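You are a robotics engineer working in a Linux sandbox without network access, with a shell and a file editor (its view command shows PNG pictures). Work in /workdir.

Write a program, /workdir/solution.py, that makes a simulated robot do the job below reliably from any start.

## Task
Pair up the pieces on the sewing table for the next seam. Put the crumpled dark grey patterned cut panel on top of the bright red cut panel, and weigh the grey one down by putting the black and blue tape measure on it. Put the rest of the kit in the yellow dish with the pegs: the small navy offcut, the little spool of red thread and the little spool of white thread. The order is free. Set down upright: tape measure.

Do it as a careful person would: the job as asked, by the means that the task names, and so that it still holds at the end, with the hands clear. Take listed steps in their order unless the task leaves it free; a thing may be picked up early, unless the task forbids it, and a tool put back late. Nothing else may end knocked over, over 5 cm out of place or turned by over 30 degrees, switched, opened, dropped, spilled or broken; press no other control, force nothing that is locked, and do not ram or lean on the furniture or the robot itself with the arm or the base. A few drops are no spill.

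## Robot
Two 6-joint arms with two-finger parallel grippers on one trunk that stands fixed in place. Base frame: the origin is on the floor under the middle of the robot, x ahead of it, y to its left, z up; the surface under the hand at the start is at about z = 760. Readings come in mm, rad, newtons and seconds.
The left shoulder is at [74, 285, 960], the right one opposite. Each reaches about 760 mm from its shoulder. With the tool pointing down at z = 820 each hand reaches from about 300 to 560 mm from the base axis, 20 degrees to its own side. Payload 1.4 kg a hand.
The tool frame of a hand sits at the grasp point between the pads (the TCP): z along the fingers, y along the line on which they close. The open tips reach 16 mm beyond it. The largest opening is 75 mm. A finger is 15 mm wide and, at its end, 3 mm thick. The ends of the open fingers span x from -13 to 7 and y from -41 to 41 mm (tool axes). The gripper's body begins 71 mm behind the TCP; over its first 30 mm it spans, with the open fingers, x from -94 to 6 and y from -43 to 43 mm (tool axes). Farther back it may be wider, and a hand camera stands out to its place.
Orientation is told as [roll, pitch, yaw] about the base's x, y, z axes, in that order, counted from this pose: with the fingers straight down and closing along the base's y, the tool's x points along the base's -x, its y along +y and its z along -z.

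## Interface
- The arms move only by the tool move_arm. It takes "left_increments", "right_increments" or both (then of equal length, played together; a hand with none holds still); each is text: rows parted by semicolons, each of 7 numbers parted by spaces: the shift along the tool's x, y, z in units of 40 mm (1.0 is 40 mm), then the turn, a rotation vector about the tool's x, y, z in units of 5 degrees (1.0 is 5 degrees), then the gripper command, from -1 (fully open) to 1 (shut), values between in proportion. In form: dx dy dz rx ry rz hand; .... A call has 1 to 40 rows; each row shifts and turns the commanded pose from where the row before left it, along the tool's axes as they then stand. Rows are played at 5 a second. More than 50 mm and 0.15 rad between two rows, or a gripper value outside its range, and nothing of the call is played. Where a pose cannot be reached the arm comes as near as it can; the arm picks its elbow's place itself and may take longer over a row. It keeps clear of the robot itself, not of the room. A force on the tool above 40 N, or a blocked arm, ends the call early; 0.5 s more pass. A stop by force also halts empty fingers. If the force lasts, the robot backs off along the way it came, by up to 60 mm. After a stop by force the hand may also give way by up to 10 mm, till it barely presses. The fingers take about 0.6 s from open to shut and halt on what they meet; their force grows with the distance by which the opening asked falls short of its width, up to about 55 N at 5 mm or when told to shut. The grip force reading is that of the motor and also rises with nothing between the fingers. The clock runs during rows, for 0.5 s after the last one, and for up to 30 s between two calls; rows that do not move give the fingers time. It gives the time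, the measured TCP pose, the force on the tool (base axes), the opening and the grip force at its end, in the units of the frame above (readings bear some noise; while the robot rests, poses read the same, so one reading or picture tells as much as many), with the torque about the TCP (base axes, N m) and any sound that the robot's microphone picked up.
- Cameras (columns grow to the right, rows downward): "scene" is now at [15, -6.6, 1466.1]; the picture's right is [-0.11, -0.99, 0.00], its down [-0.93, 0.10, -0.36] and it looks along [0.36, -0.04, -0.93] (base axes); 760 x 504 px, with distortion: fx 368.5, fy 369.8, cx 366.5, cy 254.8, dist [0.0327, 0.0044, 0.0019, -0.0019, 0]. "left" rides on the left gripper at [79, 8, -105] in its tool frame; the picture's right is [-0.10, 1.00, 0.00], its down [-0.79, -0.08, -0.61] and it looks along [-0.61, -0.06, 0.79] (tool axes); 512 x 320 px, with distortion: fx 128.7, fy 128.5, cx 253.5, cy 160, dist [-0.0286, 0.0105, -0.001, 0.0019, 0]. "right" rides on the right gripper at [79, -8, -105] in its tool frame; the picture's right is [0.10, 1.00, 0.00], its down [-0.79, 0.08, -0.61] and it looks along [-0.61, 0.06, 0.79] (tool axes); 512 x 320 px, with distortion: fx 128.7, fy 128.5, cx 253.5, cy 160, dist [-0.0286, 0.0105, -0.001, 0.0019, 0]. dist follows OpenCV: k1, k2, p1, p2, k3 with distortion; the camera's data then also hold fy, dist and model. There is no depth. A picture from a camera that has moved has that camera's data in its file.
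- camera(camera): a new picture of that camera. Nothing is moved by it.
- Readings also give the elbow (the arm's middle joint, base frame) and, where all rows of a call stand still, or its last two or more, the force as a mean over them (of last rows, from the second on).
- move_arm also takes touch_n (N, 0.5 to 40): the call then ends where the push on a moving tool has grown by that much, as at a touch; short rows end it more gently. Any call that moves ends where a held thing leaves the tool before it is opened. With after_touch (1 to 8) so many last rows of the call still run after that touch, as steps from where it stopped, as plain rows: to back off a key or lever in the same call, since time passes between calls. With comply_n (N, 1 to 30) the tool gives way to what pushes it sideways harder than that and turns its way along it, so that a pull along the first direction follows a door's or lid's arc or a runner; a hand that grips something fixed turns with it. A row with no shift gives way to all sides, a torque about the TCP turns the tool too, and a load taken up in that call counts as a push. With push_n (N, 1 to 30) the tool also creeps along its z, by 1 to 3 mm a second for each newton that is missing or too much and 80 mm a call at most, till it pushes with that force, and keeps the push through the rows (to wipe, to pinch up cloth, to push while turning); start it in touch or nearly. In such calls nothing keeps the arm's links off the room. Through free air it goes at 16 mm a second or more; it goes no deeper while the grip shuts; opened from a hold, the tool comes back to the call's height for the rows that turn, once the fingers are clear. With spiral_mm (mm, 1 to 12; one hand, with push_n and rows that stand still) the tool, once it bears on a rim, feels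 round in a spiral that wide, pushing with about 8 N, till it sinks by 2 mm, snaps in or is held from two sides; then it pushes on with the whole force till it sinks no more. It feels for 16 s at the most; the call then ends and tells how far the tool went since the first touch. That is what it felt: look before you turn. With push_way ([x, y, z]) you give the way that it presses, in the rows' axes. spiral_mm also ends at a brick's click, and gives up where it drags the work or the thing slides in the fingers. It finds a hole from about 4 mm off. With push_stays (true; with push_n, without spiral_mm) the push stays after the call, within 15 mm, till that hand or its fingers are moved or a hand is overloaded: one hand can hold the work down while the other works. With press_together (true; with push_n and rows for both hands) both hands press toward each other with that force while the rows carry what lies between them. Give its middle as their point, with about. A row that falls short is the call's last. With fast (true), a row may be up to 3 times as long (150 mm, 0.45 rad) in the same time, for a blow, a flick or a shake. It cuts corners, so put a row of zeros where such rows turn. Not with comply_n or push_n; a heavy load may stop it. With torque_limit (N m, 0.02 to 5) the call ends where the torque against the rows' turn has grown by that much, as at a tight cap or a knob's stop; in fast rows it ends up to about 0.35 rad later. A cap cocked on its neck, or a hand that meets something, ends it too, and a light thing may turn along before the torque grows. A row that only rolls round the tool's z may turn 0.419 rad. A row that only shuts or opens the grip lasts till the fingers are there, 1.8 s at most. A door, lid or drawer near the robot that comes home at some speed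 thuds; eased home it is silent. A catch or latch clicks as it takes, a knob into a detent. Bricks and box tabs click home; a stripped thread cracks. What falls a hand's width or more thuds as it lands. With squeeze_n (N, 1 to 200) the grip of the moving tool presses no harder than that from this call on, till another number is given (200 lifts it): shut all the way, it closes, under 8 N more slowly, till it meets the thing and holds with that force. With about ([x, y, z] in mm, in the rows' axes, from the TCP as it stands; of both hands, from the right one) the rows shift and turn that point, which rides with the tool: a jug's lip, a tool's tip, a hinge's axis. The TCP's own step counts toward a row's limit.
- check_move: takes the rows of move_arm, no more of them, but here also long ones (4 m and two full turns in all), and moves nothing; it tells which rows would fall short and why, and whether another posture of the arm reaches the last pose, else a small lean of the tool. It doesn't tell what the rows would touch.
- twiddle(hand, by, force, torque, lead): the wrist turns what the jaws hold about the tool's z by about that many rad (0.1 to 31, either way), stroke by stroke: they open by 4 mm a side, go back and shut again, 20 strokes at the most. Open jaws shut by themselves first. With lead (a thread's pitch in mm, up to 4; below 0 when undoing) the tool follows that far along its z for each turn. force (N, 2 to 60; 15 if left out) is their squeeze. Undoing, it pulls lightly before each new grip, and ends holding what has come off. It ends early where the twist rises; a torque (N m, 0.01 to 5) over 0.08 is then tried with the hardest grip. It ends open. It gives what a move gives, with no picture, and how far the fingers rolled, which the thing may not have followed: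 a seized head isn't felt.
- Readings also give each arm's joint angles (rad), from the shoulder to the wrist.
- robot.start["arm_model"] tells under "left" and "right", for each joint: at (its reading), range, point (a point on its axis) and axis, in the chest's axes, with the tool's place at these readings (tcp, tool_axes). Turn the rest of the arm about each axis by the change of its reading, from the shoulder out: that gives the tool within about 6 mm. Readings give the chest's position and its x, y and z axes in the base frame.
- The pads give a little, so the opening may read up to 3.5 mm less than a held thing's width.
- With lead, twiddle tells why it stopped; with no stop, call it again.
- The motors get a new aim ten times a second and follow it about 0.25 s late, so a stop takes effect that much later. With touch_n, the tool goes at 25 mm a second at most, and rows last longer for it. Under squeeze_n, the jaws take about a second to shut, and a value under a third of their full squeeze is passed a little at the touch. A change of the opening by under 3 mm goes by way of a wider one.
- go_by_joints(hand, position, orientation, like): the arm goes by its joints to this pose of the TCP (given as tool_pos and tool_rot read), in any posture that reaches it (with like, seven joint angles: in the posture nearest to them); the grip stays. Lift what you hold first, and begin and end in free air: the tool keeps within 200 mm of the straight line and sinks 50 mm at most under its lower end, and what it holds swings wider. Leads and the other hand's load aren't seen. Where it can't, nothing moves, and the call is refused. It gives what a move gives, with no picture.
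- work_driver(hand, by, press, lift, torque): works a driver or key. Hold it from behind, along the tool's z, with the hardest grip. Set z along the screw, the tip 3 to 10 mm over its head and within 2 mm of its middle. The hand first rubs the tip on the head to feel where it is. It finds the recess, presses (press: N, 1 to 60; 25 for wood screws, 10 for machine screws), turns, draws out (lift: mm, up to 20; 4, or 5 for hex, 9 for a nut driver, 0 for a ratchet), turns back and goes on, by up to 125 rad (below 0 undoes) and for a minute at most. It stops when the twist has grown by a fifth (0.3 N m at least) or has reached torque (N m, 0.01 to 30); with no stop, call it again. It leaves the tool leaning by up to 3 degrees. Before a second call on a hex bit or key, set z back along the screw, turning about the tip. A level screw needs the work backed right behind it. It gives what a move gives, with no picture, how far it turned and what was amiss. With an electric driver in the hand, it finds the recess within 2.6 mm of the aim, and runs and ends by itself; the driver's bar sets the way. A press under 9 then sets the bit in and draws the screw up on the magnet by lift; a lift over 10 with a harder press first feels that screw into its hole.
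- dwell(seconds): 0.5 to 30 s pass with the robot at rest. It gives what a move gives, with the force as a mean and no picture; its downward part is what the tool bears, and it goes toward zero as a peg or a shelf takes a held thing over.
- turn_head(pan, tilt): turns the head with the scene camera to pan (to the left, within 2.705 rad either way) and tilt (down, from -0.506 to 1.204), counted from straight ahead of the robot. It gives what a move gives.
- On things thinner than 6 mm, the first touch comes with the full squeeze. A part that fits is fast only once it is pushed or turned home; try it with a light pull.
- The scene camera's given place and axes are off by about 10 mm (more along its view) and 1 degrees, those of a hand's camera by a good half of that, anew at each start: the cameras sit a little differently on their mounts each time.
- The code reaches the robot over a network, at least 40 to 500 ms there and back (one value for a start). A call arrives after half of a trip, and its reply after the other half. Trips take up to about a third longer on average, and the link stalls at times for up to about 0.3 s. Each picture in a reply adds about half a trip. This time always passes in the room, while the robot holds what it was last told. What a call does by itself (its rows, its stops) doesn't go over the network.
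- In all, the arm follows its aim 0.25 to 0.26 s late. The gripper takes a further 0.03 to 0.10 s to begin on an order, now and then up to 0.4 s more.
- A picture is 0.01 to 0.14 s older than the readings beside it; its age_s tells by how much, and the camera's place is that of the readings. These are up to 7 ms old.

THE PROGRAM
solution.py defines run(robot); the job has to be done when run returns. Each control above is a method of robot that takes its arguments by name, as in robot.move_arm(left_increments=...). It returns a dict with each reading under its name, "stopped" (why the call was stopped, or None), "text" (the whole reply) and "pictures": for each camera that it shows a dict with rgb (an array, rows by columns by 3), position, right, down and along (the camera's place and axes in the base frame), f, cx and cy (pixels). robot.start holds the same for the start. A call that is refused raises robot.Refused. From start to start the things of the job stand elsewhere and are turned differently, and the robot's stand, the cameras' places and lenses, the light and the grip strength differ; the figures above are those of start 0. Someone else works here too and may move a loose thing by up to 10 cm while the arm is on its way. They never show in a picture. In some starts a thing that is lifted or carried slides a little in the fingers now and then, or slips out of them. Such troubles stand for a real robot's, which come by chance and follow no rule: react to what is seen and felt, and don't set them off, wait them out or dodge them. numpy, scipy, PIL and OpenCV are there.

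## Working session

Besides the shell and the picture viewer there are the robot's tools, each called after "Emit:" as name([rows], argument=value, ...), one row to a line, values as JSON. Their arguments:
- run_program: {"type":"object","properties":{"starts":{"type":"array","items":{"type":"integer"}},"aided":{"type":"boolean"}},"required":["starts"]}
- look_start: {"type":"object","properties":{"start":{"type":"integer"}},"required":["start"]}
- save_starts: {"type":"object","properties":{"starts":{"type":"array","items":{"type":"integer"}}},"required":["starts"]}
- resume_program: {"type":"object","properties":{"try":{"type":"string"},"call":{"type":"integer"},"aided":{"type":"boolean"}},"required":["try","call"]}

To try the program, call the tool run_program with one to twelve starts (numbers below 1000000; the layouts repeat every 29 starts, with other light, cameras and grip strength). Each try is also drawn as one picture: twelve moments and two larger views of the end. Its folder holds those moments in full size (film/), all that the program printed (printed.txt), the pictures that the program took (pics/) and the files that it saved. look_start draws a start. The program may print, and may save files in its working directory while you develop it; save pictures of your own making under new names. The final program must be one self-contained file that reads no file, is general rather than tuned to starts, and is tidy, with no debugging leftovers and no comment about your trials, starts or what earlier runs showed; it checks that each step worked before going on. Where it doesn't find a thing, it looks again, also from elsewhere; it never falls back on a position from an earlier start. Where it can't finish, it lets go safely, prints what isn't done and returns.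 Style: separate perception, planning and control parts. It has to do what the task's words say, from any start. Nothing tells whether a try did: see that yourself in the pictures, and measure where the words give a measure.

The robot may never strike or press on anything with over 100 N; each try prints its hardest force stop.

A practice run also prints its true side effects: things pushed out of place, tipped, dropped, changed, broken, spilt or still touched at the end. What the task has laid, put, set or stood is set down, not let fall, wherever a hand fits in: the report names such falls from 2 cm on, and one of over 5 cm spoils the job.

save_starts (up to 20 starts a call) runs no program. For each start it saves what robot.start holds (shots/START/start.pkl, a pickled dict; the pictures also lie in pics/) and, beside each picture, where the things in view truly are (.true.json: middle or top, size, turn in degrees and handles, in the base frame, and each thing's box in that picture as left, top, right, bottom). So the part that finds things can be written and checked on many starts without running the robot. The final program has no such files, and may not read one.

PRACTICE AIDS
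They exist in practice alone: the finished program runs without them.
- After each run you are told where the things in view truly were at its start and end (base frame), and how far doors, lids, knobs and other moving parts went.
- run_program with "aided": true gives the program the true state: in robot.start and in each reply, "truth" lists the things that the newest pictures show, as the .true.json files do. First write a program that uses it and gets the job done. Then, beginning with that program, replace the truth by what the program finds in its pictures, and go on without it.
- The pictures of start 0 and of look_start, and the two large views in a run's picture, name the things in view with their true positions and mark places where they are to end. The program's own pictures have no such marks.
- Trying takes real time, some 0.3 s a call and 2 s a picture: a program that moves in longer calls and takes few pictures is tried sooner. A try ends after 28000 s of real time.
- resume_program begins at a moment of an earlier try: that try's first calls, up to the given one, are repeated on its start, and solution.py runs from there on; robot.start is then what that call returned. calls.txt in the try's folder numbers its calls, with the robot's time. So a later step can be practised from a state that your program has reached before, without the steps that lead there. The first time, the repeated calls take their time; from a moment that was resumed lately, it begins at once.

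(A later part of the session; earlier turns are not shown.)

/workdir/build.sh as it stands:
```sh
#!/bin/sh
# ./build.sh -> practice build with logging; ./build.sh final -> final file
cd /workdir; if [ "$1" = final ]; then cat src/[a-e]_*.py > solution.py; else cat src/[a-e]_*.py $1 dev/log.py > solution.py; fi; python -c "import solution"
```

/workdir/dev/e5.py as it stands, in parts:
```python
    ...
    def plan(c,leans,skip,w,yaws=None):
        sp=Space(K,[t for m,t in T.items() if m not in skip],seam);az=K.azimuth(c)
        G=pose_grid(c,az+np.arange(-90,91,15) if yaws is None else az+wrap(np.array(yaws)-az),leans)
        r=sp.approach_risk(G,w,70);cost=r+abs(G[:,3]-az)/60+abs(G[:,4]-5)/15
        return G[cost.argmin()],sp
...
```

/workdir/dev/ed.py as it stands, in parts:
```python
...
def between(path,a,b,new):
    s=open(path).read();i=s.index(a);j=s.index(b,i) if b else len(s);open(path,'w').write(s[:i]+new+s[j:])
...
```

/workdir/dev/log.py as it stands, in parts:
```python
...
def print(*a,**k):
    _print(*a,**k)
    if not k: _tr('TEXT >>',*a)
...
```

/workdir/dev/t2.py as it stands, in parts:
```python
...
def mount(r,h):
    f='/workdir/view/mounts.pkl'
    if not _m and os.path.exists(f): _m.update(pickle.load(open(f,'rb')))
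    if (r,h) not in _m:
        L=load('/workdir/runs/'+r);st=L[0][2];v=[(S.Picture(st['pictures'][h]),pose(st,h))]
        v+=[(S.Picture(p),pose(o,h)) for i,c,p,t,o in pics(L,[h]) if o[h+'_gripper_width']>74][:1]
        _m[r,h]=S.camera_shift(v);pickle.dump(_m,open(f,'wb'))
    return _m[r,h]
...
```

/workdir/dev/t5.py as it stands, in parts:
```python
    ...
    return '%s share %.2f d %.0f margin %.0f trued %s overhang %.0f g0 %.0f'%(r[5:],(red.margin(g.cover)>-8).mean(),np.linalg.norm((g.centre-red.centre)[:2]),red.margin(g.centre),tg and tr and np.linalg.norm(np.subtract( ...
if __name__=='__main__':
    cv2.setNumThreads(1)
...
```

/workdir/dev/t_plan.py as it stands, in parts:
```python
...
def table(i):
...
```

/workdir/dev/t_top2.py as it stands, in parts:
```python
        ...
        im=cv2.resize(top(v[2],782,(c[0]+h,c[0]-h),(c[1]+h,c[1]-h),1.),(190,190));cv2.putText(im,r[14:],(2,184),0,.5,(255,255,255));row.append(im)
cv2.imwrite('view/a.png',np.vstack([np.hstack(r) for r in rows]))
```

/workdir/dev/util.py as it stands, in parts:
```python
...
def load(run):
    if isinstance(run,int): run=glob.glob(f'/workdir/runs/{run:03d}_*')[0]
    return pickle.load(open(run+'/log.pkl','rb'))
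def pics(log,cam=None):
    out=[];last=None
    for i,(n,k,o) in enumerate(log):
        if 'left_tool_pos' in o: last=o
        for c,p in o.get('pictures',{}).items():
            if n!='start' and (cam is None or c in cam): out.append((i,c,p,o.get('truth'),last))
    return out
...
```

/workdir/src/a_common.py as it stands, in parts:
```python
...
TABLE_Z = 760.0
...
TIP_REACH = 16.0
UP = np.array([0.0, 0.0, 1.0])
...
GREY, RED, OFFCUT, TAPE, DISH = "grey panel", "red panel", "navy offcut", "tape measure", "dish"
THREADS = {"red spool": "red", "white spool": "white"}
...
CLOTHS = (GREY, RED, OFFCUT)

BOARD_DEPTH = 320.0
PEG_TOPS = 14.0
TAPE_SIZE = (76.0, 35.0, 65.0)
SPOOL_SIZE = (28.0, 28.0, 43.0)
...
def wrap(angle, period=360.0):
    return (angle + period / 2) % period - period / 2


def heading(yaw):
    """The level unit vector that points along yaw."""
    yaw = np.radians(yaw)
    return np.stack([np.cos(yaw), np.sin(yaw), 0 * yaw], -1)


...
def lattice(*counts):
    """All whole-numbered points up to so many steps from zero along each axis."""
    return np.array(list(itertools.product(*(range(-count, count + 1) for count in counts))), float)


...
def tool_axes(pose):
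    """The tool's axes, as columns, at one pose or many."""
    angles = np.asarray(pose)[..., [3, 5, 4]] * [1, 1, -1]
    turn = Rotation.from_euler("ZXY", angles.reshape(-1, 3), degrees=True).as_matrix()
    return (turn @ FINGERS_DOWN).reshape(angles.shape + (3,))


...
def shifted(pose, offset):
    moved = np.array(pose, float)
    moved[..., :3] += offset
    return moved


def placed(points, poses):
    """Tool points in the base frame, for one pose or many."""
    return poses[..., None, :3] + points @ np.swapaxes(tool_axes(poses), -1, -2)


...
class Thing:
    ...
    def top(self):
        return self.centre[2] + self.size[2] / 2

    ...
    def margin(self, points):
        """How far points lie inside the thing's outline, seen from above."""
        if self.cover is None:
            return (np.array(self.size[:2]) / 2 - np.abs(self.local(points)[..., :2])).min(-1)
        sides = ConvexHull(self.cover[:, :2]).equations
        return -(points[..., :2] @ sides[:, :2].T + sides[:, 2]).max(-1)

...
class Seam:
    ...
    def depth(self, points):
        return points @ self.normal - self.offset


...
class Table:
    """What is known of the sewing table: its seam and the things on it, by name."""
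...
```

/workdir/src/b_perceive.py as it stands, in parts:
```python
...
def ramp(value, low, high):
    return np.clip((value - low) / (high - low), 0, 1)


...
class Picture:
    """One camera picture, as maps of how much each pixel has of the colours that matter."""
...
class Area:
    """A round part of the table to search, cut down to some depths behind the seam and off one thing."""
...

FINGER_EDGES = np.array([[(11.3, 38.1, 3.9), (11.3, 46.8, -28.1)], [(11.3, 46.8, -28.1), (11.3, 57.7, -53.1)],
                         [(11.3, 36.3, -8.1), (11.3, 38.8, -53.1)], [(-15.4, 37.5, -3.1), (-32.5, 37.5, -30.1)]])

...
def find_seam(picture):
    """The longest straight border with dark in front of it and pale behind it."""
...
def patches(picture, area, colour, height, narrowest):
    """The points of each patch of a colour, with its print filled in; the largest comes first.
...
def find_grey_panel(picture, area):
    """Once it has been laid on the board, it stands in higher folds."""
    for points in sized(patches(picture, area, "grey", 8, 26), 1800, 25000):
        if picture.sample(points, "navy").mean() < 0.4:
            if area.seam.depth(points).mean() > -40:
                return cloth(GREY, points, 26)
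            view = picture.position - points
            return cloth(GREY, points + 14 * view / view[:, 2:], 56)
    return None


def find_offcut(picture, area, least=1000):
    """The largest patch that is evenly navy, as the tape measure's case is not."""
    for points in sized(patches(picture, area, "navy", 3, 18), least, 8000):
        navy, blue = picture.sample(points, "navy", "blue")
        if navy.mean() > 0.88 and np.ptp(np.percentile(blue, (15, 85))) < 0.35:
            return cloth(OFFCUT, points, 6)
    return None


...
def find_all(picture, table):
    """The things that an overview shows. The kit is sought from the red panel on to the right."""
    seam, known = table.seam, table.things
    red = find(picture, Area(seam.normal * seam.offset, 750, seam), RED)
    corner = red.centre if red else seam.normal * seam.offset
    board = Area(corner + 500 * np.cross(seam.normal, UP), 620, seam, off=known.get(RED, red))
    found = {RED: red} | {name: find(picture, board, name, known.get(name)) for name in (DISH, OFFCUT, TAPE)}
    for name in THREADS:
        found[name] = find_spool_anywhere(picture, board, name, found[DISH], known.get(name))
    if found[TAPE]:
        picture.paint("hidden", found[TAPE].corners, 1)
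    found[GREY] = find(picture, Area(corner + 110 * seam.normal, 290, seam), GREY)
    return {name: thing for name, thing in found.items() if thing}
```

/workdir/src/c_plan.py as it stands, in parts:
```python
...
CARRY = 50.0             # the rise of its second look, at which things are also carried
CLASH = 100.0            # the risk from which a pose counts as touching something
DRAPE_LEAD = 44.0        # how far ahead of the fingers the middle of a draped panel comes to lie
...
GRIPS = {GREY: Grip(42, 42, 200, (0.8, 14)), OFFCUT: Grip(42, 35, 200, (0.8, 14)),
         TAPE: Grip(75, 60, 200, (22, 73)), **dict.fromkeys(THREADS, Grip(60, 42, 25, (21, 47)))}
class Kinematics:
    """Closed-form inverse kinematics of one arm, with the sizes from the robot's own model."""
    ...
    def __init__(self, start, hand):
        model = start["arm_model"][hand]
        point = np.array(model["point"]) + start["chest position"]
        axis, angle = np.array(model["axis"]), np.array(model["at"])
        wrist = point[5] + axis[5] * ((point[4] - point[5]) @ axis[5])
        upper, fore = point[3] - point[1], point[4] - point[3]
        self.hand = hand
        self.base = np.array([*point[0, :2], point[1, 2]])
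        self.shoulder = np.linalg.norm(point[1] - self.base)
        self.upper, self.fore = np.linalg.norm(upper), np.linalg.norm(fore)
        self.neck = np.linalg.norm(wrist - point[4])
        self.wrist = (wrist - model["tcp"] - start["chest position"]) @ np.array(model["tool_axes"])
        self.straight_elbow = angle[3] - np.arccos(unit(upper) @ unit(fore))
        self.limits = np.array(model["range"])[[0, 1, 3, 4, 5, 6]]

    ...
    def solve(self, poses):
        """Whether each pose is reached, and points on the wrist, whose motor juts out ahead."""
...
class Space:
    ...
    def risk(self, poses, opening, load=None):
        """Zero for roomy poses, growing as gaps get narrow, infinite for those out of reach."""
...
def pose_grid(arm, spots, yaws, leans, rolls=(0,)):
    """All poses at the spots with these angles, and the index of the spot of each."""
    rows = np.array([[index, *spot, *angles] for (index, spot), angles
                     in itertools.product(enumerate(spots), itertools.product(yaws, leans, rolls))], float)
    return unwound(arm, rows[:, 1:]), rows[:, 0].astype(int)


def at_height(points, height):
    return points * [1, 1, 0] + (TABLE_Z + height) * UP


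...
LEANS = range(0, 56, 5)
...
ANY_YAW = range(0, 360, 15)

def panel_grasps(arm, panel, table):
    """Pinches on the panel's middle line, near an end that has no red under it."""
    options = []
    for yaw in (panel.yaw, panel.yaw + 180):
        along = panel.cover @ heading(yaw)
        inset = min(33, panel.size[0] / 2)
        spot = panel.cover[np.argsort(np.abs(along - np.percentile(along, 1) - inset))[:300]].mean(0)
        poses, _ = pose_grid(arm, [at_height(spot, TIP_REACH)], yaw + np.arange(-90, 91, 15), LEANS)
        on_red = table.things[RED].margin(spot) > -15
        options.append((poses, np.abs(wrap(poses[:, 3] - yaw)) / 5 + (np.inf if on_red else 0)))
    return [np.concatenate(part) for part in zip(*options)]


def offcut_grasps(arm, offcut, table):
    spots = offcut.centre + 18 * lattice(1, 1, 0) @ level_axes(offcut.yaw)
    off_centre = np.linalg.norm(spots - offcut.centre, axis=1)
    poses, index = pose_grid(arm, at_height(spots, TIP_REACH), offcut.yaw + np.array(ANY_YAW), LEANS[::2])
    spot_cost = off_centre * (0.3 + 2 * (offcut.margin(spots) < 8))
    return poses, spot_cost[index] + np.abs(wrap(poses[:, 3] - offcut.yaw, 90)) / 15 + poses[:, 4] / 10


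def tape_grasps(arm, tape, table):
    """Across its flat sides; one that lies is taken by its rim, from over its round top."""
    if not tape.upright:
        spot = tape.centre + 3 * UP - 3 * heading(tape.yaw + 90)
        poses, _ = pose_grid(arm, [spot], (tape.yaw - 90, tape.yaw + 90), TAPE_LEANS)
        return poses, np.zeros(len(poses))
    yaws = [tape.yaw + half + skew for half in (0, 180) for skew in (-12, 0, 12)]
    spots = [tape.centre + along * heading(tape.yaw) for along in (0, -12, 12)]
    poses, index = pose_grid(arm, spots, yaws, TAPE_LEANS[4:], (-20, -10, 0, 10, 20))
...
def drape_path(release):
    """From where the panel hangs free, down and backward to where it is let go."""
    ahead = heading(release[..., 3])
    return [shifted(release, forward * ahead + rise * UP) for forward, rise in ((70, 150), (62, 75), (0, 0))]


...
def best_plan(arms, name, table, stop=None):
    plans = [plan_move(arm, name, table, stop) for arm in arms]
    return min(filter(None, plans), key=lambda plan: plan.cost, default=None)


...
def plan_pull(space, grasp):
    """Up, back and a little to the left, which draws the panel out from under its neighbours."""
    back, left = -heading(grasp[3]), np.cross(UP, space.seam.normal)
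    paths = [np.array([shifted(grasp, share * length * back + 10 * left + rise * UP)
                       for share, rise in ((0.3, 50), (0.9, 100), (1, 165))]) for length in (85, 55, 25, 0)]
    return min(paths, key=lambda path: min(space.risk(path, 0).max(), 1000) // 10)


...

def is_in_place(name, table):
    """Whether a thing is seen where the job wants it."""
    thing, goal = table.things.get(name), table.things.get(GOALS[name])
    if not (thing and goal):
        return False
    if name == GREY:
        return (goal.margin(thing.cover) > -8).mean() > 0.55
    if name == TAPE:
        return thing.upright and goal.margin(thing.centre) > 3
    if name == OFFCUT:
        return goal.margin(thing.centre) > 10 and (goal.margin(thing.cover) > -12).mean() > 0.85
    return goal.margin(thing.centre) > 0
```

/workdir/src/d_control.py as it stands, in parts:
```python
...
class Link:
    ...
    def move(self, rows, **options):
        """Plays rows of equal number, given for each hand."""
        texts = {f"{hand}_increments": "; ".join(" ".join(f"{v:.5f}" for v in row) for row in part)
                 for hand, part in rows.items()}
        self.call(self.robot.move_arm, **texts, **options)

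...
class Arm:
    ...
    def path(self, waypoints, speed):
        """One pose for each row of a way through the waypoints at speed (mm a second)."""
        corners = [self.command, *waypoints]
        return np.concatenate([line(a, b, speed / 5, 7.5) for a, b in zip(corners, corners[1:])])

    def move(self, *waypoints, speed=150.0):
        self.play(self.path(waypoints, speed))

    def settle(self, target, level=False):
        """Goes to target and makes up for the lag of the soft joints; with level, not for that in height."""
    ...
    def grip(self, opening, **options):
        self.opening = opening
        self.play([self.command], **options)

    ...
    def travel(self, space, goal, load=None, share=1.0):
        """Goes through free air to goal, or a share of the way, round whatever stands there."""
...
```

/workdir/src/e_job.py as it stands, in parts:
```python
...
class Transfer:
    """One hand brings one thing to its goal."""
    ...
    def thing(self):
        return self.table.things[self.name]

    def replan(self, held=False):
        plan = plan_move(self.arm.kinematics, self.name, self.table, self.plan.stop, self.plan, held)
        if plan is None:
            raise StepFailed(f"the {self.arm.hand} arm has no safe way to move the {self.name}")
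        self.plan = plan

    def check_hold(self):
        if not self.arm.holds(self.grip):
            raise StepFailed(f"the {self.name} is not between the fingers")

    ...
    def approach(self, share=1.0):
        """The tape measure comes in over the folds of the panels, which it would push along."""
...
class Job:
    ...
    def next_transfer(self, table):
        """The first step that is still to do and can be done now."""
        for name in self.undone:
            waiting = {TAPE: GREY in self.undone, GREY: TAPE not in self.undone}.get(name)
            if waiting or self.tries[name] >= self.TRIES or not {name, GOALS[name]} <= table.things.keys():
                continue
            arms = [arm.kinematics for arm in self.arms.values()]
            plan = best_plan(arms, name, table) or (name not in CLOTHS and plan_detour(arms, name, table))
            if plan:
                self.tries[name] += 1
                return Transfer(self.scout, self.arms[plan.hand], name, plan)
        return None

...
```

```bash
cd /workdir && cp -r src old/src_018 && cat > /tmp/e1.py <<'E'
import sys; sys.path.insert(0,'/workdir')
from dev.ed import *
sub(A,'''BOARD_DEPTH = 320.0
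''','''BOARD_DEPTH = 320.0
OVERHANG = 40.0    # how far the other work on the table reaches over the seam onto the board
''')
sub(B,"if area.seam.depth(points).mean() > -40:","if area.seam.depth(points).mean() > -OVERHANG:")
sub(B,'''def find_offcut(picture, area, least=1000):''','''def find_offcut(picture, area, least=1000, narrowest=18, floor=0.0):''')
sub(B,'''patches(picture, area, "navy", 3, 18), least''','''patches(picture, area, "navy", floor + 3, narrowest), least''')
sub(B,'''    for name in THREADS:
        found[name] = find_spool_anywhere''','''    if found[DISH] and not found[OFFCUT] and OFFCUT not in known:
        found[OFFCUT] = find_offcut(picture, Area(found[DISH].centre, 80), 400, 8, PEG_TOPS)
    for name in THREADS:
        found[name] = find_spool_anywhere''')
between(C,'def panel_grasps','def offcut_grasps','''def panel_grasps(arm, panel, table):
    """Pinches on the panel's middle line, near an end; or, if it lies on the board, near its edge."""
    if table.seam.depth(panel.centre) < -OVERHANG:
        return stray_panel_grasps(arm, panel, table)
    options = []
    for yaw in (panel.yaw, panel.yaw + 180):
        along = panel.cover @ heading(yaw)
        inset = min(33, panel.size[0] / 2)
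        spot = panel.cover[np.argsort(np.abs(along - np.percentile(along, 1) - inset))[:300]].mean(0)
        poses, _ = pose_grid(arm, [at_height(spot, TIP_REACH)], yaw + np.arange(-90, 91, 15), LEANS)
        on_red = table.things[RED].margin(spot) > -15
        options.append((poses, np.abs(wrap(poses[:, 3] - yaw)) / 5 + (np.inf if on_red else 0)))
    return [np.concatenate(part) for part in zip(*options)]


def stray_panel_grasps(arm, panel, table):
    """Pinches with nothing but the board under the panel: the fingers would catch other cloth too."""
    spots = panel.centre + 10 * lattice(9, 9, 0)
    spots = at_height(spots[panel.margin(spots) > 6], TIP_REACH)
    poses, _ = pose_grid(arm, spots, ANY_YAW[::2], (10, 25))
    across = GRIPS[GREY].taking / 2 * heading(poses[:, 3] + 90)
    tips = poses[:, :3] + np.array([across, -across])
    room = np.minimum(-table.things[RED].margin(tips), -table.seam.depth(tips) - OVERHANG).min(0)
    cost = 15 * ramp(room, 30, 10) + 15 * ramp(panel.margin(tips).min(0), 15, -5)
    lifts = arm.solve(shifted(poses, PULL * UP))[0]
    return poses, np.where((room > 10) & lifts, cost, np.inf)


''')
sub(C,'''CLASH = 100.0 ''','''PULL = 165.0             # the rise at which a pinched panel hangs free
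CLASH = 100.0 ''')
sub(C,"(0.9, 100), (1, 165))","(0.9, 100), (1, PULL))")
sub(C,'''def is_in_place(name, table):''','''def overlap(table):
    """The share of the grey panel that is seen to lie over the red one."""
    grey, red = table.things.get(GREY), table.things.get(RED)
    return (red.margin(grey.cover) > -8).mean() if grey and red else 0.0


def is_in_place(name, table):''')
sub(C,"return (goal.margin(thing.cover) > -8).mean() > 0.55","return overlap(table) > 0.8")
sub(E,"{TAPE: GREY in self.undone, GREY","{TAPE: overlap(table) < 0.5, GREY")
sub(B,'''FINGER_EDGES = np.array([[(11.3, 38.1, 3.9), (11.3, 46.8, -28.1)], [(11.3, 46.8, -28.1), (11.3, 57.7, -53.1)],
                         [(11.3, 36.3, -8.1), (11.3, 38.8, -53.1)], [(-15.4, 37.5, -3.1), (-32.5, 37.5, -30.1)]])''',
'''# The ends of the straight edges of an open finger that its hand's camera sees, in tool axes.
FINGER_EDGES = np.array([[(11.3, 38.1, 3.9), (11.3, 46.8, -28.1)],
                         [(11.3, 46.8, -28.1), (11.3, 57.7, -53.1)],
                         [(11.3, 36.3, -8.1), (11.3, 38.8, -53.1)],
                         [(-15.4, 37.5, -3.1), (-32.5, 37.5, -30.1)]])''')
E
python /tmp/e1.py && cat > dev/e_lay.py <<'E'

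# practice only: drop the grey panel on its way (odd joints hash), lay the tape measure on its side; skip the dish
_n={}
def _first(k):
    _n[k]=_n.get(k,0)+1; return _n[k]
_ct=Transfer.carry_tape
def _ct2(s):
    if _first('tape')==1:
        s.replan(held=True); s.approach(0.3); a=s.arm; sp=s.space(s.name)
        c=a.command.copy()
        P=np.array([[c[0]+dx,c[1]+dy,TABLE_Z+38,c[3]+y,l,r] for r in(55,-55) for y in range(-90,91,15) for l in (c[4],) for dx in(-40,0,40) for dy in (-40,0,40)])
        k=np.max([sp.risk(shifted(P,h*UP),45) for h in(0,50)]+[sp.risk(shifted(P,-70*tool_axes(P)[...,2]),45)],0)+np.abs(P-c)[:,:4].sum(1)/20
        p=P[k.argmin()]
        a.move(shifted(p,50*UP)); a.settle(p); a.grip(45); a.move(shifted(a.command,-70*tool_axes(p)[:,2]),speed=60)
        q=a.command.copy();q[5]=0; a.move(shifted(a.command,30*UP),shifted(q,60*UP)); a.grip(0); s.check_hold()
    _ct(s)
Transfer.carry_tape=_ct2
_dr=Transfer.drape
def _dr2(s):
    if _first('grey')==1:
        space=s.space(*CLOTHS);s.arm.move(*plan_pull(space,s.plan.grasp),speed=90);s.arm.travel(space,drape_path(s.plan.release)[0],s.load,(0.05,0.4,0.7)[int(s.plan.grasp[0])%3]);s.arm.grip(40);s.arm.grip(0);s.check_hold()
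    _dr(s)
Transfer.drape=_dr2
_ji=Job.__init__
def _ji2(s,r):
    _ji(s,r)
    for n in (OFFCUT,*THREADS): s.tries[n]=9
    s.tries[TAPE]=3
Job.__init__=_ji2
E
cat > dev/t6.py <<'E'
from dev.t2 import *
for r,i in(('018_start206',80),('018_start210',67)):
    L=load('runs/'+r)
    V=pics(L,['scene']);P=S.Picture(V[0][2]);T=S.Table(S.find_seam(P),{});T.things=S.find_all(P,T);T.things.pop(S.OFFCUT)
    v=[v for v in V if v[0]==i][0];F=S.find_all(S.Picture(v[2]),T);F.pop(S.RED);T.things.update(F)
    K={h:S.Kinematics(L[0][2],h) for h in S.SIDE};t0=time.time()
    print(S.best_plan(K.values(),S.GREY,T),time.time()-t0,F[S.OFFCUT].centre,F[S.OFFCUT].size,S.is_in_place(S.OFFCUT,T),S.overlap(T))
E
OMP_NUM_THREADS=1 python -m dev.t6; ./build.sh dev/e_lay.py
```

```text
Plan(hand='left', grasp=array([497.1, 113.8, 776. ,  -0. ,  25. ,   0. ]), release=array([351.7,  63.7, 795. , -45. ,  15. ,   0. ]), seat=array([0., 0., 0.]), cost=np.float64(11.392382809468291), stop=None) 0.7603232860565186 [ 352.3 -333.6  763. ] (62.0, 22.0, 6) True 0.5139647844565878
Plan(hand='left', grasp=array([441.4,  97.4, 776. ,  -0. ,  25. ,   0. ]), release=array([297.6,  92. , 795. , -45. ,  15. ,   0. ]), seat=array([0., 0., 0.]), cost=np.float64(9.296421215694737), stop=None) 1.1443417072296143 [ 349.1 -464.9  763. ] (48.0, 46.0, 6) True 0.5780494739835087
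```

```bash
cd /workdir && cat > /tmp/e1.py <<'E'
import sys; sys.path.insert(0,'/workdir')
from dev.ed import *
between(C,'    across = GRIPS[GREY].taking / 2','def offcut_grasps','''    tips = placed(np.array([(0, side * GRIPS[GREY].taking / 2, TIP_REACH) for side in (-1, 1)]), poses)
    room = np.minimum(-table.things[RED].margin(tips), -table.seam.depth(tips) - OVERHANG).min(-1)
    cost = 25 * ramp(room, 35, 12) + 15 * ramp(panel.margin(tips).min(-1), 15, -5)
    lifts = arm.solve(shifted(poses, PULL * UP))[0]
    return poses, np.where((room > 12) & lifts, cost, np.inf)


''')
E
python /tmp/e1.py; OMP_NUM_THREADS=1 python -m dev.t6; ./build.sh dev/e_lay.py; for n in 237 241 245 254; do echo $((n%29)); done
```

```text
Plan(hand='left', grasp=array([497.1, 103.8, 776. ,   0. ,  25. ,   0. ]), release=array([351.7,  63.7, 795. , -45. ,  15. ,   0. ]), seat=array([0., 0., 0.]), cost=np.float64(20.784049236201703), stop=None) 0.7635877132415771 [ 352.3 -333.6  763. ] (62.0, 22.0, 6) True 0.5139647844565878
Plan(hand='left', grasp=array([441.4,  97.4, 776. ,  -0. ,  10. ,   0. ]), release=array([297.6,  92. , 795. , -45. ,  15. ,   0. ]), seat=array([0., 0., 0.]), cost=np.float64(21.377717965586008), stop=None) 1.2813444137573242 [ 349.1 -464.9  763. ] (48.0, 46.0, 6) True 0.5780494739835087
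5
9
13
22
```

Emit:
run_program(starts=[237,241,245,254], aided=true)

```text
start 237: the program ran to its end; ended at 166 s after 60 calls; force stops 0; side effects: tape measure tipped; picture: runs/019_start237/film.png
truly, at the start (base frame, mm): grey cut panel middle [632.0, 231.0, 769.0], its own corners [[555.0, 282.0, 760.0], [550.0, 180.0, 760.0], [703.0, 184.0, 760.0], [715.0, 265.0, 761.0]], 59% lying open; red cut panel middle [382.0, 130.0, 770.0], its own corners [[297.0, 183.0, 760.0], [313.0, 7.0, 760.0], [473.0, 79.0, 761.0], [466.0, 212.0, 760.0]], 55% lying open; tape measure middle [508.0, -85.0, 793.0], turned -173.0 degrees; navy offcut middle [340.0, -93.0, 762.0], its own corners [[302.0, -64.0, 760.0], [308.0, -123.0, 762.0], [377.0, -123.0, 760.0], [371.0, -65.0, 767.0]], 100% lying open; peg dish middle [385.0, -273.0, 772.0], turned -90.0 degrees; thread spool middle [515.0, -273.0, 781.0], turned 158.0 degrees; thread spool middle [490.0, -459.0, 781.0], turned -134.0 degrees; clothes peg middle [359.0, -273.0, 769.0], turned -90.0 degrees; clothes peg middle [385.0, -273.0, 769.0], turned -90.0 degrees; clothes peg middle [411.0, -273.0, 769.0], turned -90.0 degrees; left needle tension knob middle [658.0, -353.0, 1031.0], turned to 90.0 degrees (shut 0.0, open 180.0); middle needle tension knob middle [658.0, -375.0, 979.0], turned to 90.0 degrees (shut 0.0, open 180.0); phone middle [655.0, -174.0, 818.0], turned 90.0 degrees; right needle tension knob middle [664.0, -395.0, 936.0], turned to 90.0 degrees (shut 0.0, open 180.0); spreader tension knob middle [663.0, -408.0, 889.0], turned to 90.0 degrees (shut 0.0, open 180.0); folded steel cover middle [643.0, -278.0, 764.0], turned -90.0 degrees
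truly, at the end (base frame, mm): grey cut panel middle [449.0, 157.0, 786.0], its own corners [[385.0, 215.0, 770.0], [381.0, 104.0, 789.0], [470.0, 139.0, 766.0], [515.0, 172.0, 760.0]], 48% lying open; red cut panel middle [382.0, 129.0, 769.0], its own corners [[297.0, 182.0, 760.0], [313.0, 6.0, 760.0], [473.0, 79.0, 760.0], [466.0, 212.0, 760.0]], 56% lying open; tape measure middle [466.0, -32.0, 776.0], turned -172.0 degrees; navy offcut middle [340.0, -93.0, 762.0], its own corners [[302.0, -64.0, 760.0], [308.0, -123.0, 762.0], [377.0, -123.0, 760.0], [371.0, -65.0, 767.0]], 100% lying open; peg dish middle [385.0, -273.0, 772.0], turned -90.0 degrees; thread spool middle [515.0, -273.0, 781.0], turned 158.0 degrees; thread spool middle [490.0, -459.0, 781.0], turned -134.0 degrees; motor switch middle [255.0, -632.0, 670.0], turned to -0.0 degrees (shut 0.0, open 44.0); lamp switch middle [255.0, -688.0, 680.0], turned to 44.0 degrees (shut 0.0, open 44.0); clothes peg middle [359.0, -273.0, 769.0], turned -90.0 degrees; clothes peg middle [385.0, -273.0, 769.0], turned -90.0 degrees
truly, parts that move: left needle tension knob turns from 0 (shut) to 180 (open) degrees: 90 at the start, 90 to 90 on the way, 90 at the end; middle needle tension knob turns from 0 (shut) to 180 (open) degrees: 90 at the start, 90 to 90 on the way, 90 at the end; right needle tension knob turns from 0 (shut) to 180 (open) degrees: 90 at the start, 90 to 90 on the way, 90 at the end; spreader tension knob turns from 0 (shut) to 180 (open) degrees: 90 at the start, 90 to 90 on the way, 90 at the end; looper cover door turns from 0 (shut) to 80 (open) degrees: -0 at the start, -0 to -0 on the way, -0 at the end; oil filler lid turns from 0 (shut) to 110 (open) degrees: -0 at the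 start, -0 to -0 on the way, -0 at the end; motor switch turns from 0 (shut) to 44 (open) degrees: -0 at the start, -0 to -0 on the way, -0 at the end; lamp switch turns from 0 (shut) to 44 (open) degrees: 44 at the start, 44 to 44 on the way, 44 at the end
Looking again: the grey panel is not between the fingers
Looking again: the tape measure is not between the fingers
Looking again: the right arm has no safe way to move the tape measure
Looking again: the right arm has no safe way to move the tape measure
Not done: the navy offcut is not in the dish.
Not done: the tape measure is not on the grey panel.
Not done: the red spool is not in the dish.
Not done: the white spool is not in the dish.
real 249

start 241: the program ran to its end; ended at 258 s after 106 calls; force stops 0; side effects: tape measure tipped; picture: runs/019_start241/film.png
truly, at the start (base frame, mm): grey cut panel middle [682.0, 81.0, 769.0], its own corners [[605.0, 132.0, 760.0], [600.0, 30.0, 760.0], [753.0, 34.0, 760.0], [765.0, 115.0, 761.0]], 59% lying open; red cut panel middle [432.0, -20.0, 770.0], its own corners [[347.0, 33.0, 760.0], [363.0, -143.0, 760.0], [523.0, -71.0, 761.0], [516.0, 62.0, 760.0]], 55% lying open; tape measure middle [545.0, -281.0, 793.0], turned -127.0 degrees; navy offcut middle [390.0, -243.0, 762.0], its own corners [[352.0, -214.0, 760.0], [358.0, -273.0, 762.0], [427.0, -273.0, 760.0], [421.0, -215.0, 767.0]], 100% lying open; peg dish middle [394.0, -380.0, 772.0], turned -90.0 degrees; thread spool middle [536.0, -374.0, 781.0], turned 45.0 degrees; thread spool middle [588.0, -361.0, 781.0], turned -68.0 degrees; clothes peg middle [368.0, -380.0, 769.0], turned -90.0 degrees; clothes peg middle [394.0, -380.0, 769.0], turned -90.0 degrees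; clothes peg middle [420.0, -380.0, 769.0], turned -90.0 degrees; left needle tension knob middle [708.0, -503.0, 1031.0], turned to 90.0 degrees (shut 0.0, open 180.0); phone middle [705.0, -324.0, 818.0], turned 90.0 degrees; middle needle tension knob middle [708.0, -525.0, 979.0], turned to 90.0 degrees (shut 0.0, open 180.0); right needle tension knob middle [714.0, -545.0, 936.0], turned to 90.0 degrees (shut 0.0, open 180.0); folded steel cover middle [693.0, -428.0, 764.0], turned -90.0 degrees
truly, at the end (base frame, mm): grey cut panel middle [399.0, -24.0, 779.0], its own corners [[450.0, 0.0, 773.0], [415.0, 29.0, 769.0], [425.0, -88.0, 775.0], [416.0, 7.0, 789.0]], 26% lying open; red cut panel middle [430.0, -25.0, 767.0], its own corners [[347.0, 33.0, 760.0], [369.0, -163.0, 760.0], [524.0, -76.0, 760.0], [520.0, 59.0, 760.0]], 63% lying open; tape measure middle [516.0, -203.0, 776.0], turned -117.0 degrees; navy offcut middle [390.0, -243.0, 762.0], its own corners [[352.0, -214.0, 760.0], [358.0, -273.0, 762.0], [427.0, -273.0, 760.0], [421.0, -215.0, 767.0]], 100% lying open; peg dish middle [394.0, -380.0, 772.0], turned -90.0 degrees; thread spool middle [536.0, -374.0, 781.0], turned 45.0 degrees; thread spool middle [588.0, -361.0, 781.0], turned -68.0 degrees; clothes peg middle [368.0, -380.0, 769.0], turned -90.0 degrees; clothes peg middle [394.0, -380.0, 769.0], turned -90.0 degrees; clothes peg middle [420.0, -380.0, 769.0], turned -90.0 degrees; motor switch middle [305.0, -782.0, 670.0], turned to -0.0 degrees (shut 0.0, open 44.0)
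truly, parts that move: left needle tension knob turns from 0 (shut) to 180 (open) degrees: 90 at the start, 90 to 90 on the way, 90 at the end; middle needle tension knob turns from 0 (shut) to 180 (open) degrees: 90 at the start, 90 to 90 on the way, 90 at the end; right needle tension knob turns from 0 (shut) to 180 (open) degrees: 90 at the start, 90 to 90 on the way, 90 at the end; motor switch turns from 0 (shut) to 44 (open) degrees: -0 at the start, -0 to -0 on the way, -0 at the end; needle bar slides from 0 (shut) to 18 (open) mm: 0 at the start, 0 to 0 on the way, 0 at the end; looper cover door turns from 0 (shut) to 80 (open) degrees: -0 at the start, -0 to -0 on the way, -0 at the end; presser foot slides from 0 (shut) to 8 (open) mm: -0 at the start, -0 to -0 on the way, -0 at the end
Looking again: the grey panel is not between the fingers
Looking again: the tape measure is not between the fingers
Looking again: the grey panel is not between the fingers
Looking again: the grey panel is not between the fingers
Looking again: the right arm has no safe way to move the tape measure
Looking again: the right arm has no safe way to move the tape measure
Not done: the navy offcut is not in the dish.
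Not done: the tape measure is not on the grey panel.
Not done: the red spool is not in the dish.
Not done: the white spool is not in the dish.
real 470

start 245: the program ran to its end; ended at 209 s after 84 calls; force stops 0; side effects: tape measure tipped; picture: runs/019_start245/film.png
truly, at the start (base frame, mm): grey cut panel middle [582.0, 181.0, 769.0], its own corners [[505.0, 232.0, 760.0], [500.0, 130.0, 760.0], [653.0, 134.0, 760.0], [665.0, 215.0, 761.0]], 59% lying open; red cut panel middle [332.0, 80.0, 770.0], its own corners [[247.0, 133.0, 760.0], [263.0, -43.0, 760.0], [423.0, 29.0, 761.0], [416.0, 162.0, 760.0]], 55% lying open; tape measure middle [498.0, -187.0, 793.0], turned 97.0 degrees; navy offcut middle [290.0, -143.0, 762.0], its own corners [[252.0, -114.0, 760.0], [258.0, -173.0, 762.0], [327.0, -173.0, 760.0], [321.0, -115.0, 767.0]], 100% lying open; peg dish middle [335.0, -412.0, 772.0], turned -90.0 degrees; thread spool middle [345.0, -318.0, 781.0], turned 104.0 degrees; thread spool middle [443.0, -453.0, 781.0], turned 138.0 degrees; clothes peg middle [309.0, -412.0, 769.0], turned -90.0 degrees; clothes peg middle [335.0, -412.0, 769.0], turned -90.0 degrees; clothes peg middle [361.0, -412.0, 769.0], turned -90.0 degrees; left needle tension knob middle [608.0, -403.0, 1031.0], turned to 90.0 degrees (shut 0.0, open 180.0); middle needle tension knob middle [608.0, -425.0, 979.0], turned to 90.0 degrees (shut 0.0, open 180.0); phone middle [605.0, -224.0, 818.0], turned 90.0 degrees; right needle tension knob middle [614.0, -445.0, 936.0], turned to 90.0 degrees (shut 0.0, open 180.0); folded steel cover middle [593.0, -328.0, 764.0], turned -90.0 degrees; spreader tension knob middle [613.0, -458.0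, 889.0], turned to 90.0 degrees (shut 0.0, open 180.0)
truly, at the end (base frame, mm): grey cut panel middle [302.0, 91.0, 785.0], its own corners [[318.0, 69.0, 767.0], [336.0, 18.0, 767.0], [283.0, 133.0, 773.0], [286.0, 167.0, 791.0]], 36% lying open; red cut panel middle [329.0, 85.0, 768.0], its own corners [[245.0, 132.0, 760.0], [255.0, -35.0, 761.0], [421.0, 26.0, 760.0], [415.0, 161.0, 760.0]], 56% lying open; tape measure middle [417.0, -111.0, 776.0], turned 114.0 degrees; navy offcut middle [290.0, -143.0, 762.0], its own corners [[252.0, -114.0, 760.0], [258.0, -173.0, 762.0], [327.0, -173.0, 760.0], [321.0, -115.0, 767.0]], 100% lying open; peg dish middle [335.0, -412.0, 772.0], turned -90.0 degrees; thread spool middle [345.0, -318.0, 781.0], turned 104.0 degrees; thread spool middle [443.0, -453.0, 781.0], turned 138.0 degrees; clothes peg middle [309.0, -412.0, 769.0], turned -90.0 degrees; clothes peg middle [335.0, -412.0, 769.0], turned -90.0 degrees; clothes peg middle [361.0, -412.0, 769.0], turned -90.0 degrees; motor switch middle [205.0, -682.0, 670.0], turned to -0.0 degrees (shut 0.0, open 44.0); lamp switch middle [205.0, -738.0, 680.0], turned to 44.0 degrees (shut 0.0, open 44.0)
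truly, parts that move: left needle tension knob turns from 0 (shut) to 180 (open) degrees: 90 at the start, 90 to 90 on the way, 90 at the end; middle needle tension knob turns from 0 (shut) to 180 (open) degrees: 90 at the start, 90 to 90 on the way, 90 at the end; right needle tension knob turns from 0 (shut) to 180 (open) degrees: 90 at the start, 90 to 90 on the way, 90 at the end; spreader tension knob turns from 0 (shut) to 180 (open) degrees: 90 at the start, 90 to 90 on the way, 90 at the end; looper cover door turns from 0 (shut) to 80 (open) degrees: -0 at the start, -0 to -0 on the way, -0 at the end; oil filler lid turns from 0 (shut) to 110 (open) degrees: -0 at the start, -0 to -0 on the way, -0 at the end; motor switch turns from 0 (shut) to 44 (open) degrees: -0 at the start, -0 to -0 on the way, -0 at the end; lamp switch turns from 0 (shut) to 44 (open) degrees: 44 at the start, 44 to 44 on the way, 44 at the end
Looking again: the grey panel is not between the fingers
Looking again: the tape measure is not between the fingers
Looking again: the tape measure is not between the fingers
Looking again: the left arm has no free way
Not done: the navy offcut is not in the dish.
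Not done: the tape measure is not on the grey panel.
Not done: the red spool is not in the dish.
Not done: the white spool is not in the dish.
real 380

start 254: the program ran to its end; ended at 169 s after 82 calls; force stops 0; side effects: tape measure tipped; picture: runs/019_start254/film.png
truly, at the start (base frame, mm): grey cut panel middle [582.0, 181.0, 769.0], its own corners [[505.0, 232.0, 760.0], [500.0, 130.0, 760.0], [653.0, 134.0, 760.0], [665.0, 215.0, 761.0]], 59% lying open; red cut panel middle [332.0, 80.0, 770.0], its own corners [[247.0, 133.0, 760.0], [263.0, -43.0, 760.0], [423.0, 29.0, 761.0], [416.0, 162.0, 760.0]], 55% lying open; tape measure middle [498.0, -148.0, 793.0], turned 131.0 degrees; navy offcut middle [290.0, -143.0, 762.0], its own corners [[252.0, -114.0, 760.0], [258.0, -173.0, 762.0], [327.0, -173.0, 760.0], [321.0, -115.0, 767.0]], 100% lying open; peg dish middle [297.0, -280.0, 772.0], turned -90.0 degrees; thread spool middle [496.0, -296.0, 781.0], turned 126.0 degrees; thread spool middle [423.0, -289.0, 781.0], turned -69.0 degrees; clothes peg middle [323.0, -280.0, 769.0], turned -90.0 degrees; clothes peg middle [297.0, -280.0, 769.0], turned -90.0 degrees; clothes peg middle [271.0, -280.0, 769.0], turned -90.0 degrees; left needle tension knob middle [608.0, -403.0, 1031.0], turned to 90.0 degrees (shut 0.0, open 180.0); middle needle tension knob middle [608.0, -425.0, 979.0], turned to 90.0 degrees (shut 0.0, open 180.0); right needle tension knob middle [614.0, -445.0, 936.0], turned to 90.0 degrees (shut 0.0, open 180.0); phone middle [605.0, -224.0, 818.0], turned 90.0 degrees; spreader tension knob middle [613.0, -458.0, 889.0], turned to 90.0 degrees (shut 0.0, open 180.0); looper cover door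 middle [626.0, -346.0, 812.0], turned to -0.0 degrees (shut 0.0, open 80.0)
truly, at the end (base frame, mm): grey cut panel middle [382.0, 108.0, 782.0], its own corners [[348.0, 118.0, 765.0], [305.0, 106.0, 765.0], [374.0, 31.0, 762.0], [448.0, 122.0, 760.0]], 49% lying open; red cut panel middle [333.0, 79.0, 769.0], its own corners [[247.0, 133.0, 760.0], [262.0, -44.0, 760.0], [424.0, 28.0, 760.0], [416.0, 162.0, 760.0]], 56% lying open; tape measure middle [425.0, -102.0, 777.0], turned 84.0 degrees; navy offcut middle [290.0, -143.0, 762.0], its own corners [[252.0, -114.0, 760.0], [258.0, -173.0, 762.0], [327.0, -173.0, 760.0], [321.0, -115.0, 767.0]], 100% lying open; peg dish middle [297.0, -280.0, 772.0], turned -90.0 degrees; thread spool middle [496.0, -296.0, 781.0], turned 126.0 degrees; thread spool middle [423.0, -289.0, 781.0], turned -69.0 degrees; motor switch middle [205.0, -682.0, 670.0], turned to -0.0 degrees (shut 0.0, open 44.0); clothes peg middle [271.0, -280.0, 769.0], turned -90.0 degrees; lamp switch middle [205.0, -738.0, 680.0], turned to 44.0 degrees (shut 0.0, open 44.0); clothes peg middle [297.0, -280.0, 769.0], turned -90.0 degrees; clothes peg middle [323.0, -280.0, 769.0], turned -90.0 degrees
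truly, parts that move: left needle tension knob turns from 0 (shut) to 180 (open) degrees: 90 at the start, 90 to 90 on the way, 90 at the end; middle needle tension knob turns from 0 (shut) to 180 (open) degrees: 90 at the start, 90 to 90 on the way, 90 at the end; right needle tension knob turns from 0 (shut) to 180 (open) degrees: 90 at the start, 90 to 90 on the way, 90 at the end; spreader tension knob turns from 0 (shut) to 180 (open) degrees: 90 at the start, 90 to 90 on the way, 90 at the end; looper cover door turns from 0 (shut) to 80 (open) degrees: -0 at the start, -0 to -0 on the way, -0 at the end; oil filler lid turns from 0 (shut) to 110 (open) degrees: -0 at the start, -0 to -0 on the way, -0 at the end; motor switch turns from 0 (shut) to 44 (open) degrees: -0 at the start, -0 to -0 on the way, -0 at the end; lamp switch turns from 0 (shut) to 44 (open) degrees: 44 at the start, 44 to 44 on the way, 44 at the end
Looking again: the grey panel is not between the fingers
Looking again: the tape measure is not between the fingers
Looking again: the right arm has no safe way to move the tape measure
Not done: the navy offcut is not in the dish.
Not done: the tape measure is not on the grey panel.
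Not done: the red spool is not in the dish.
Not done: the white spool is not in the dish.
real 302
```

```bash
cd /workdir && rm -f view/a.png; OMP_NUM_THREADS=1 python -m dev.rep '019*' 'STEP|TEXT|SIGHT tape' | grep -v 'Not done' | sed 's/Looking again: //; s/tape measure/tape/; s/grey panel/grey/' | cut -c1-130; cat > dev/t4.py <<'E'
from dev.t2 import *
ims=[]
def lying(pat='01[89]*'):
  for r in sorted(glob.glob('runs/'+pat)):
    for i,c,p,t,o in pics(load(r)):
        x=tru(t,'tape measure')
        if x and x[0]['tilt']>60 and (c=='scene' or o[c+'_gripper_width']>70): yield r[5:],i,c,p,x[0],o
if __name__=='__main__':
  seen={}
  for r,i,c,p,x,o in lying():
    k=(r,c=='scene');seen[k]=seen.get(k,0)+1
    if seen[k]>(1 if c=='scene' else 2): continue
    a,b,_=x['centre'];q=dict(p)
    if c!='scene': q['position']=pic(r,c,p,o).position
    im=cv2.resize(top(q,793,(a+75,a-75),(b+75,b-75),.5),(300,300));im=np.uint8(255*(im/255)**.7); cv2.putText(im,f'{r[-3:]} {c} {i} y{x["yaw"]:.0f}',(4,20),0,.5,(0,255,0),1);ims.append(im)
  while len(ims)%5: ims.append(0*ims[0])
  cv2.imwrite('view/a.png',np.vstack([np.hstack(ims[k:k+5]) for k in range(0,len(ims),5)]));print(x)
E
OMP_NUM_THREADS=1 python -m dev.t4
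```

```text
== runs/019_start237
6 STEP grey Plan l [605 244 776 -0 40 0] [360 150 795 -30 15 0] c5
24 TEXT >> the grey is not between the fingers
26 TRUE grey c [449, 157, 786] tilt 0 yaw None
26 STEP tape Plan r [524 -88 792 -0 40 0] [461 155 796 45 40 0] c4
28 SIGHT tape [506 -86 788] y183 q0.60
30 SIGHT tape [506 -86 790 ] y185 q0.52
46 TEXT >> the tape is not between the fingers
48 TRUE tape m [466, -32, 776] tilt 90 yaw -172.0
48 STEP tape Plan r [466 -35 780 -86 -35 0] [442 155 800 45 50 0] c9
50 SIGHT tape [463 -28 778] y182 q0.74 LYING
52 TEXT >> the right arm has no safe way to move the tape
54 STEP tape Plan r [465 -33 780 -85 -35 0] [440 156 800 45 50 0] c9
56 SIGHT tape [463 -29 777] y185 q0.72 LYING
58 TEXT >> the right arm has no safe way to move the tape
60 TEXT >> real 249
== runs/019_start241
6 STEP grey Plan l [656 87 776 -0 45 0] [418 3 795 -45 25 0] c11
23 TEXT >> the grey is not between the fingers
25 TRUE grey c [510, -7, 778] tilt 0 yaw None
25 STEP tape Plan r [ 567 -290 792 50 25 0] [523 -14 796 30 25 0] c3
27 SIGHT tape [ 543 -282 799] y236 q0.63
29 SIGHT tape [ 542 -283 800] y238 q0.64
43 TEXT >> the tape is not between the fingers
45 TRUE tape m [516, -203, 776] tilt 90 yaw -117.0
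45 STEP grey Plan r [529 -46 776 -0 25 0] [387 -42 795 30 15 0] c36
58 TEXT >> the grey is not between the fingers
60 TRUE grey c [515, -18, 776] tilt 0 yaw None
60 STEP grey Plan r [530 -47 776 0 25 0] [387 -42 795 30 15 0] c26
73 TEXT >> the grey is not between the fingers
75 TRUE grey c [519, -26, 773] tilt 0 yaw None
75 STEP grey Plan r [536 -57 776 -0 25 0] [387 -42 795 30 15 0] c19
94 TRUE grey c [399, -24, 779] tilt 0 yaw None
94 STEP tape Plan r [ 474 -226 792 76 10 0] [393 -27 796 45 10 0] c1
96 SIGHT tape [ 518 -196 782] y327 q0.55 LYING
98 TEXT >> the right arm has no safe way to move the tape
100 STEP tape Plan r [ 508 -199 780 -23 45 0] [395 -29 800 135 -40 0] c11
102 SIGHT tape [ 512 -193 780] y318 q0.43 LYING
104 TEXT >> the right arm has no safe way to move the tape
106 TEXT >> real 470
== runs/019_start245
6 STEP grey Plan l [527 195 776 0 40 0] [294 119 795 -45 15 0] c5
22 TEXT >> the grey is not between the fingers
24 TRUE grey c [455, 185, 776] tilt 0 yaw None
24 STEP grey Plan l [ 415 203 776 -120 10 0] [303 125 795 -60 15 0] c9
45 TRUE grey c [302, 91, 785] tilt 0 yaw None; red cu [329, 85, 768] tilt 0 yaw None
45 STEP tape Plan r [ 482 -169 792 100 10 -20] [299 101 796 60 10 0] c10
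47 SIGHT tape [ 494 -189 799] y95 q0.54
49 SIGHT tape [ 496 -190 796 ] y93 q0.49
64 TEXT >> the tape is not between the fingers
66 TRUE tape m [416, -111, 776] tilt 90 yaw 113.0
66 STEP tape Plan r [ 412 -117 780 17 45 0] [310 82 800 -45 -40 0] c14
68 SIGHT tape [ 414 -106 780] y284 q0.60 LYING
70 SIGHT tape [ 414 -106 779] y284 q0.49 LYING
78 TEXT >> the tape is not between the fingers
80 STEP tape Plan l [ 412 -111 780 -162 -35 0] [310 88 800 -60 50 0] c13
82 TEXT >> the left arm has no free way
84 TEXT >> real 380
== runs/019_start254
6 STEP grey Plan l [517 179 776 -0 40 0] [292 107 795 -60 15 0] c6
24 TEXT >> the grey is not between the fingers
26 TRUE grey c [382, 108, 782] tilt 0 yaw None
26 STEP tape Plan l [ 476 -153 792 -48 40 0] [363 100 796 -30 40 0] c5
28 SIGHT tape [ 505 -149 794] y134 q0.57
30 SIGHT tape [ 505 -145 796] y134 q0.62
32 SIGHT tape [ 501 -145 796] y132 q0.55
49 TEXT >> the tape is not between the fingers
51 TRUE tape m [447, -108, 778] tilt 92 yaw 132.0
51 STEP tape Plan r [ 455 -113 780 35 45 0] [395 103 800 165 -40 0] c20
53 SIGHT tape [ 447 -107 780] y307 q0.65 LYING
55 TEXT >> the right arm has no safe way to move the tape
57 STEP tape Plan r [ 450 -111 780 35 15 0] [ 416 -101 780 -10 15 0] c1 STOP
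59 SIGHT tape [ 446 -106 780] y307 q0.68 LYING
61 SIGHT tape [ 445 -109 782] y308 q0.70 LYING
82 TRUE tape m [425, -102, 777] tilt 92 yaw 84.0
82 TEXT >> real 302
{'name': 'tape measure', 'centre': [425.0, -102.0, 777.0], 'size': [72.0, 32.0, 67.0], 'yaw': 84.0, 'tilt': 92, 'foot_top_z': [759.0, 796.0]}
```

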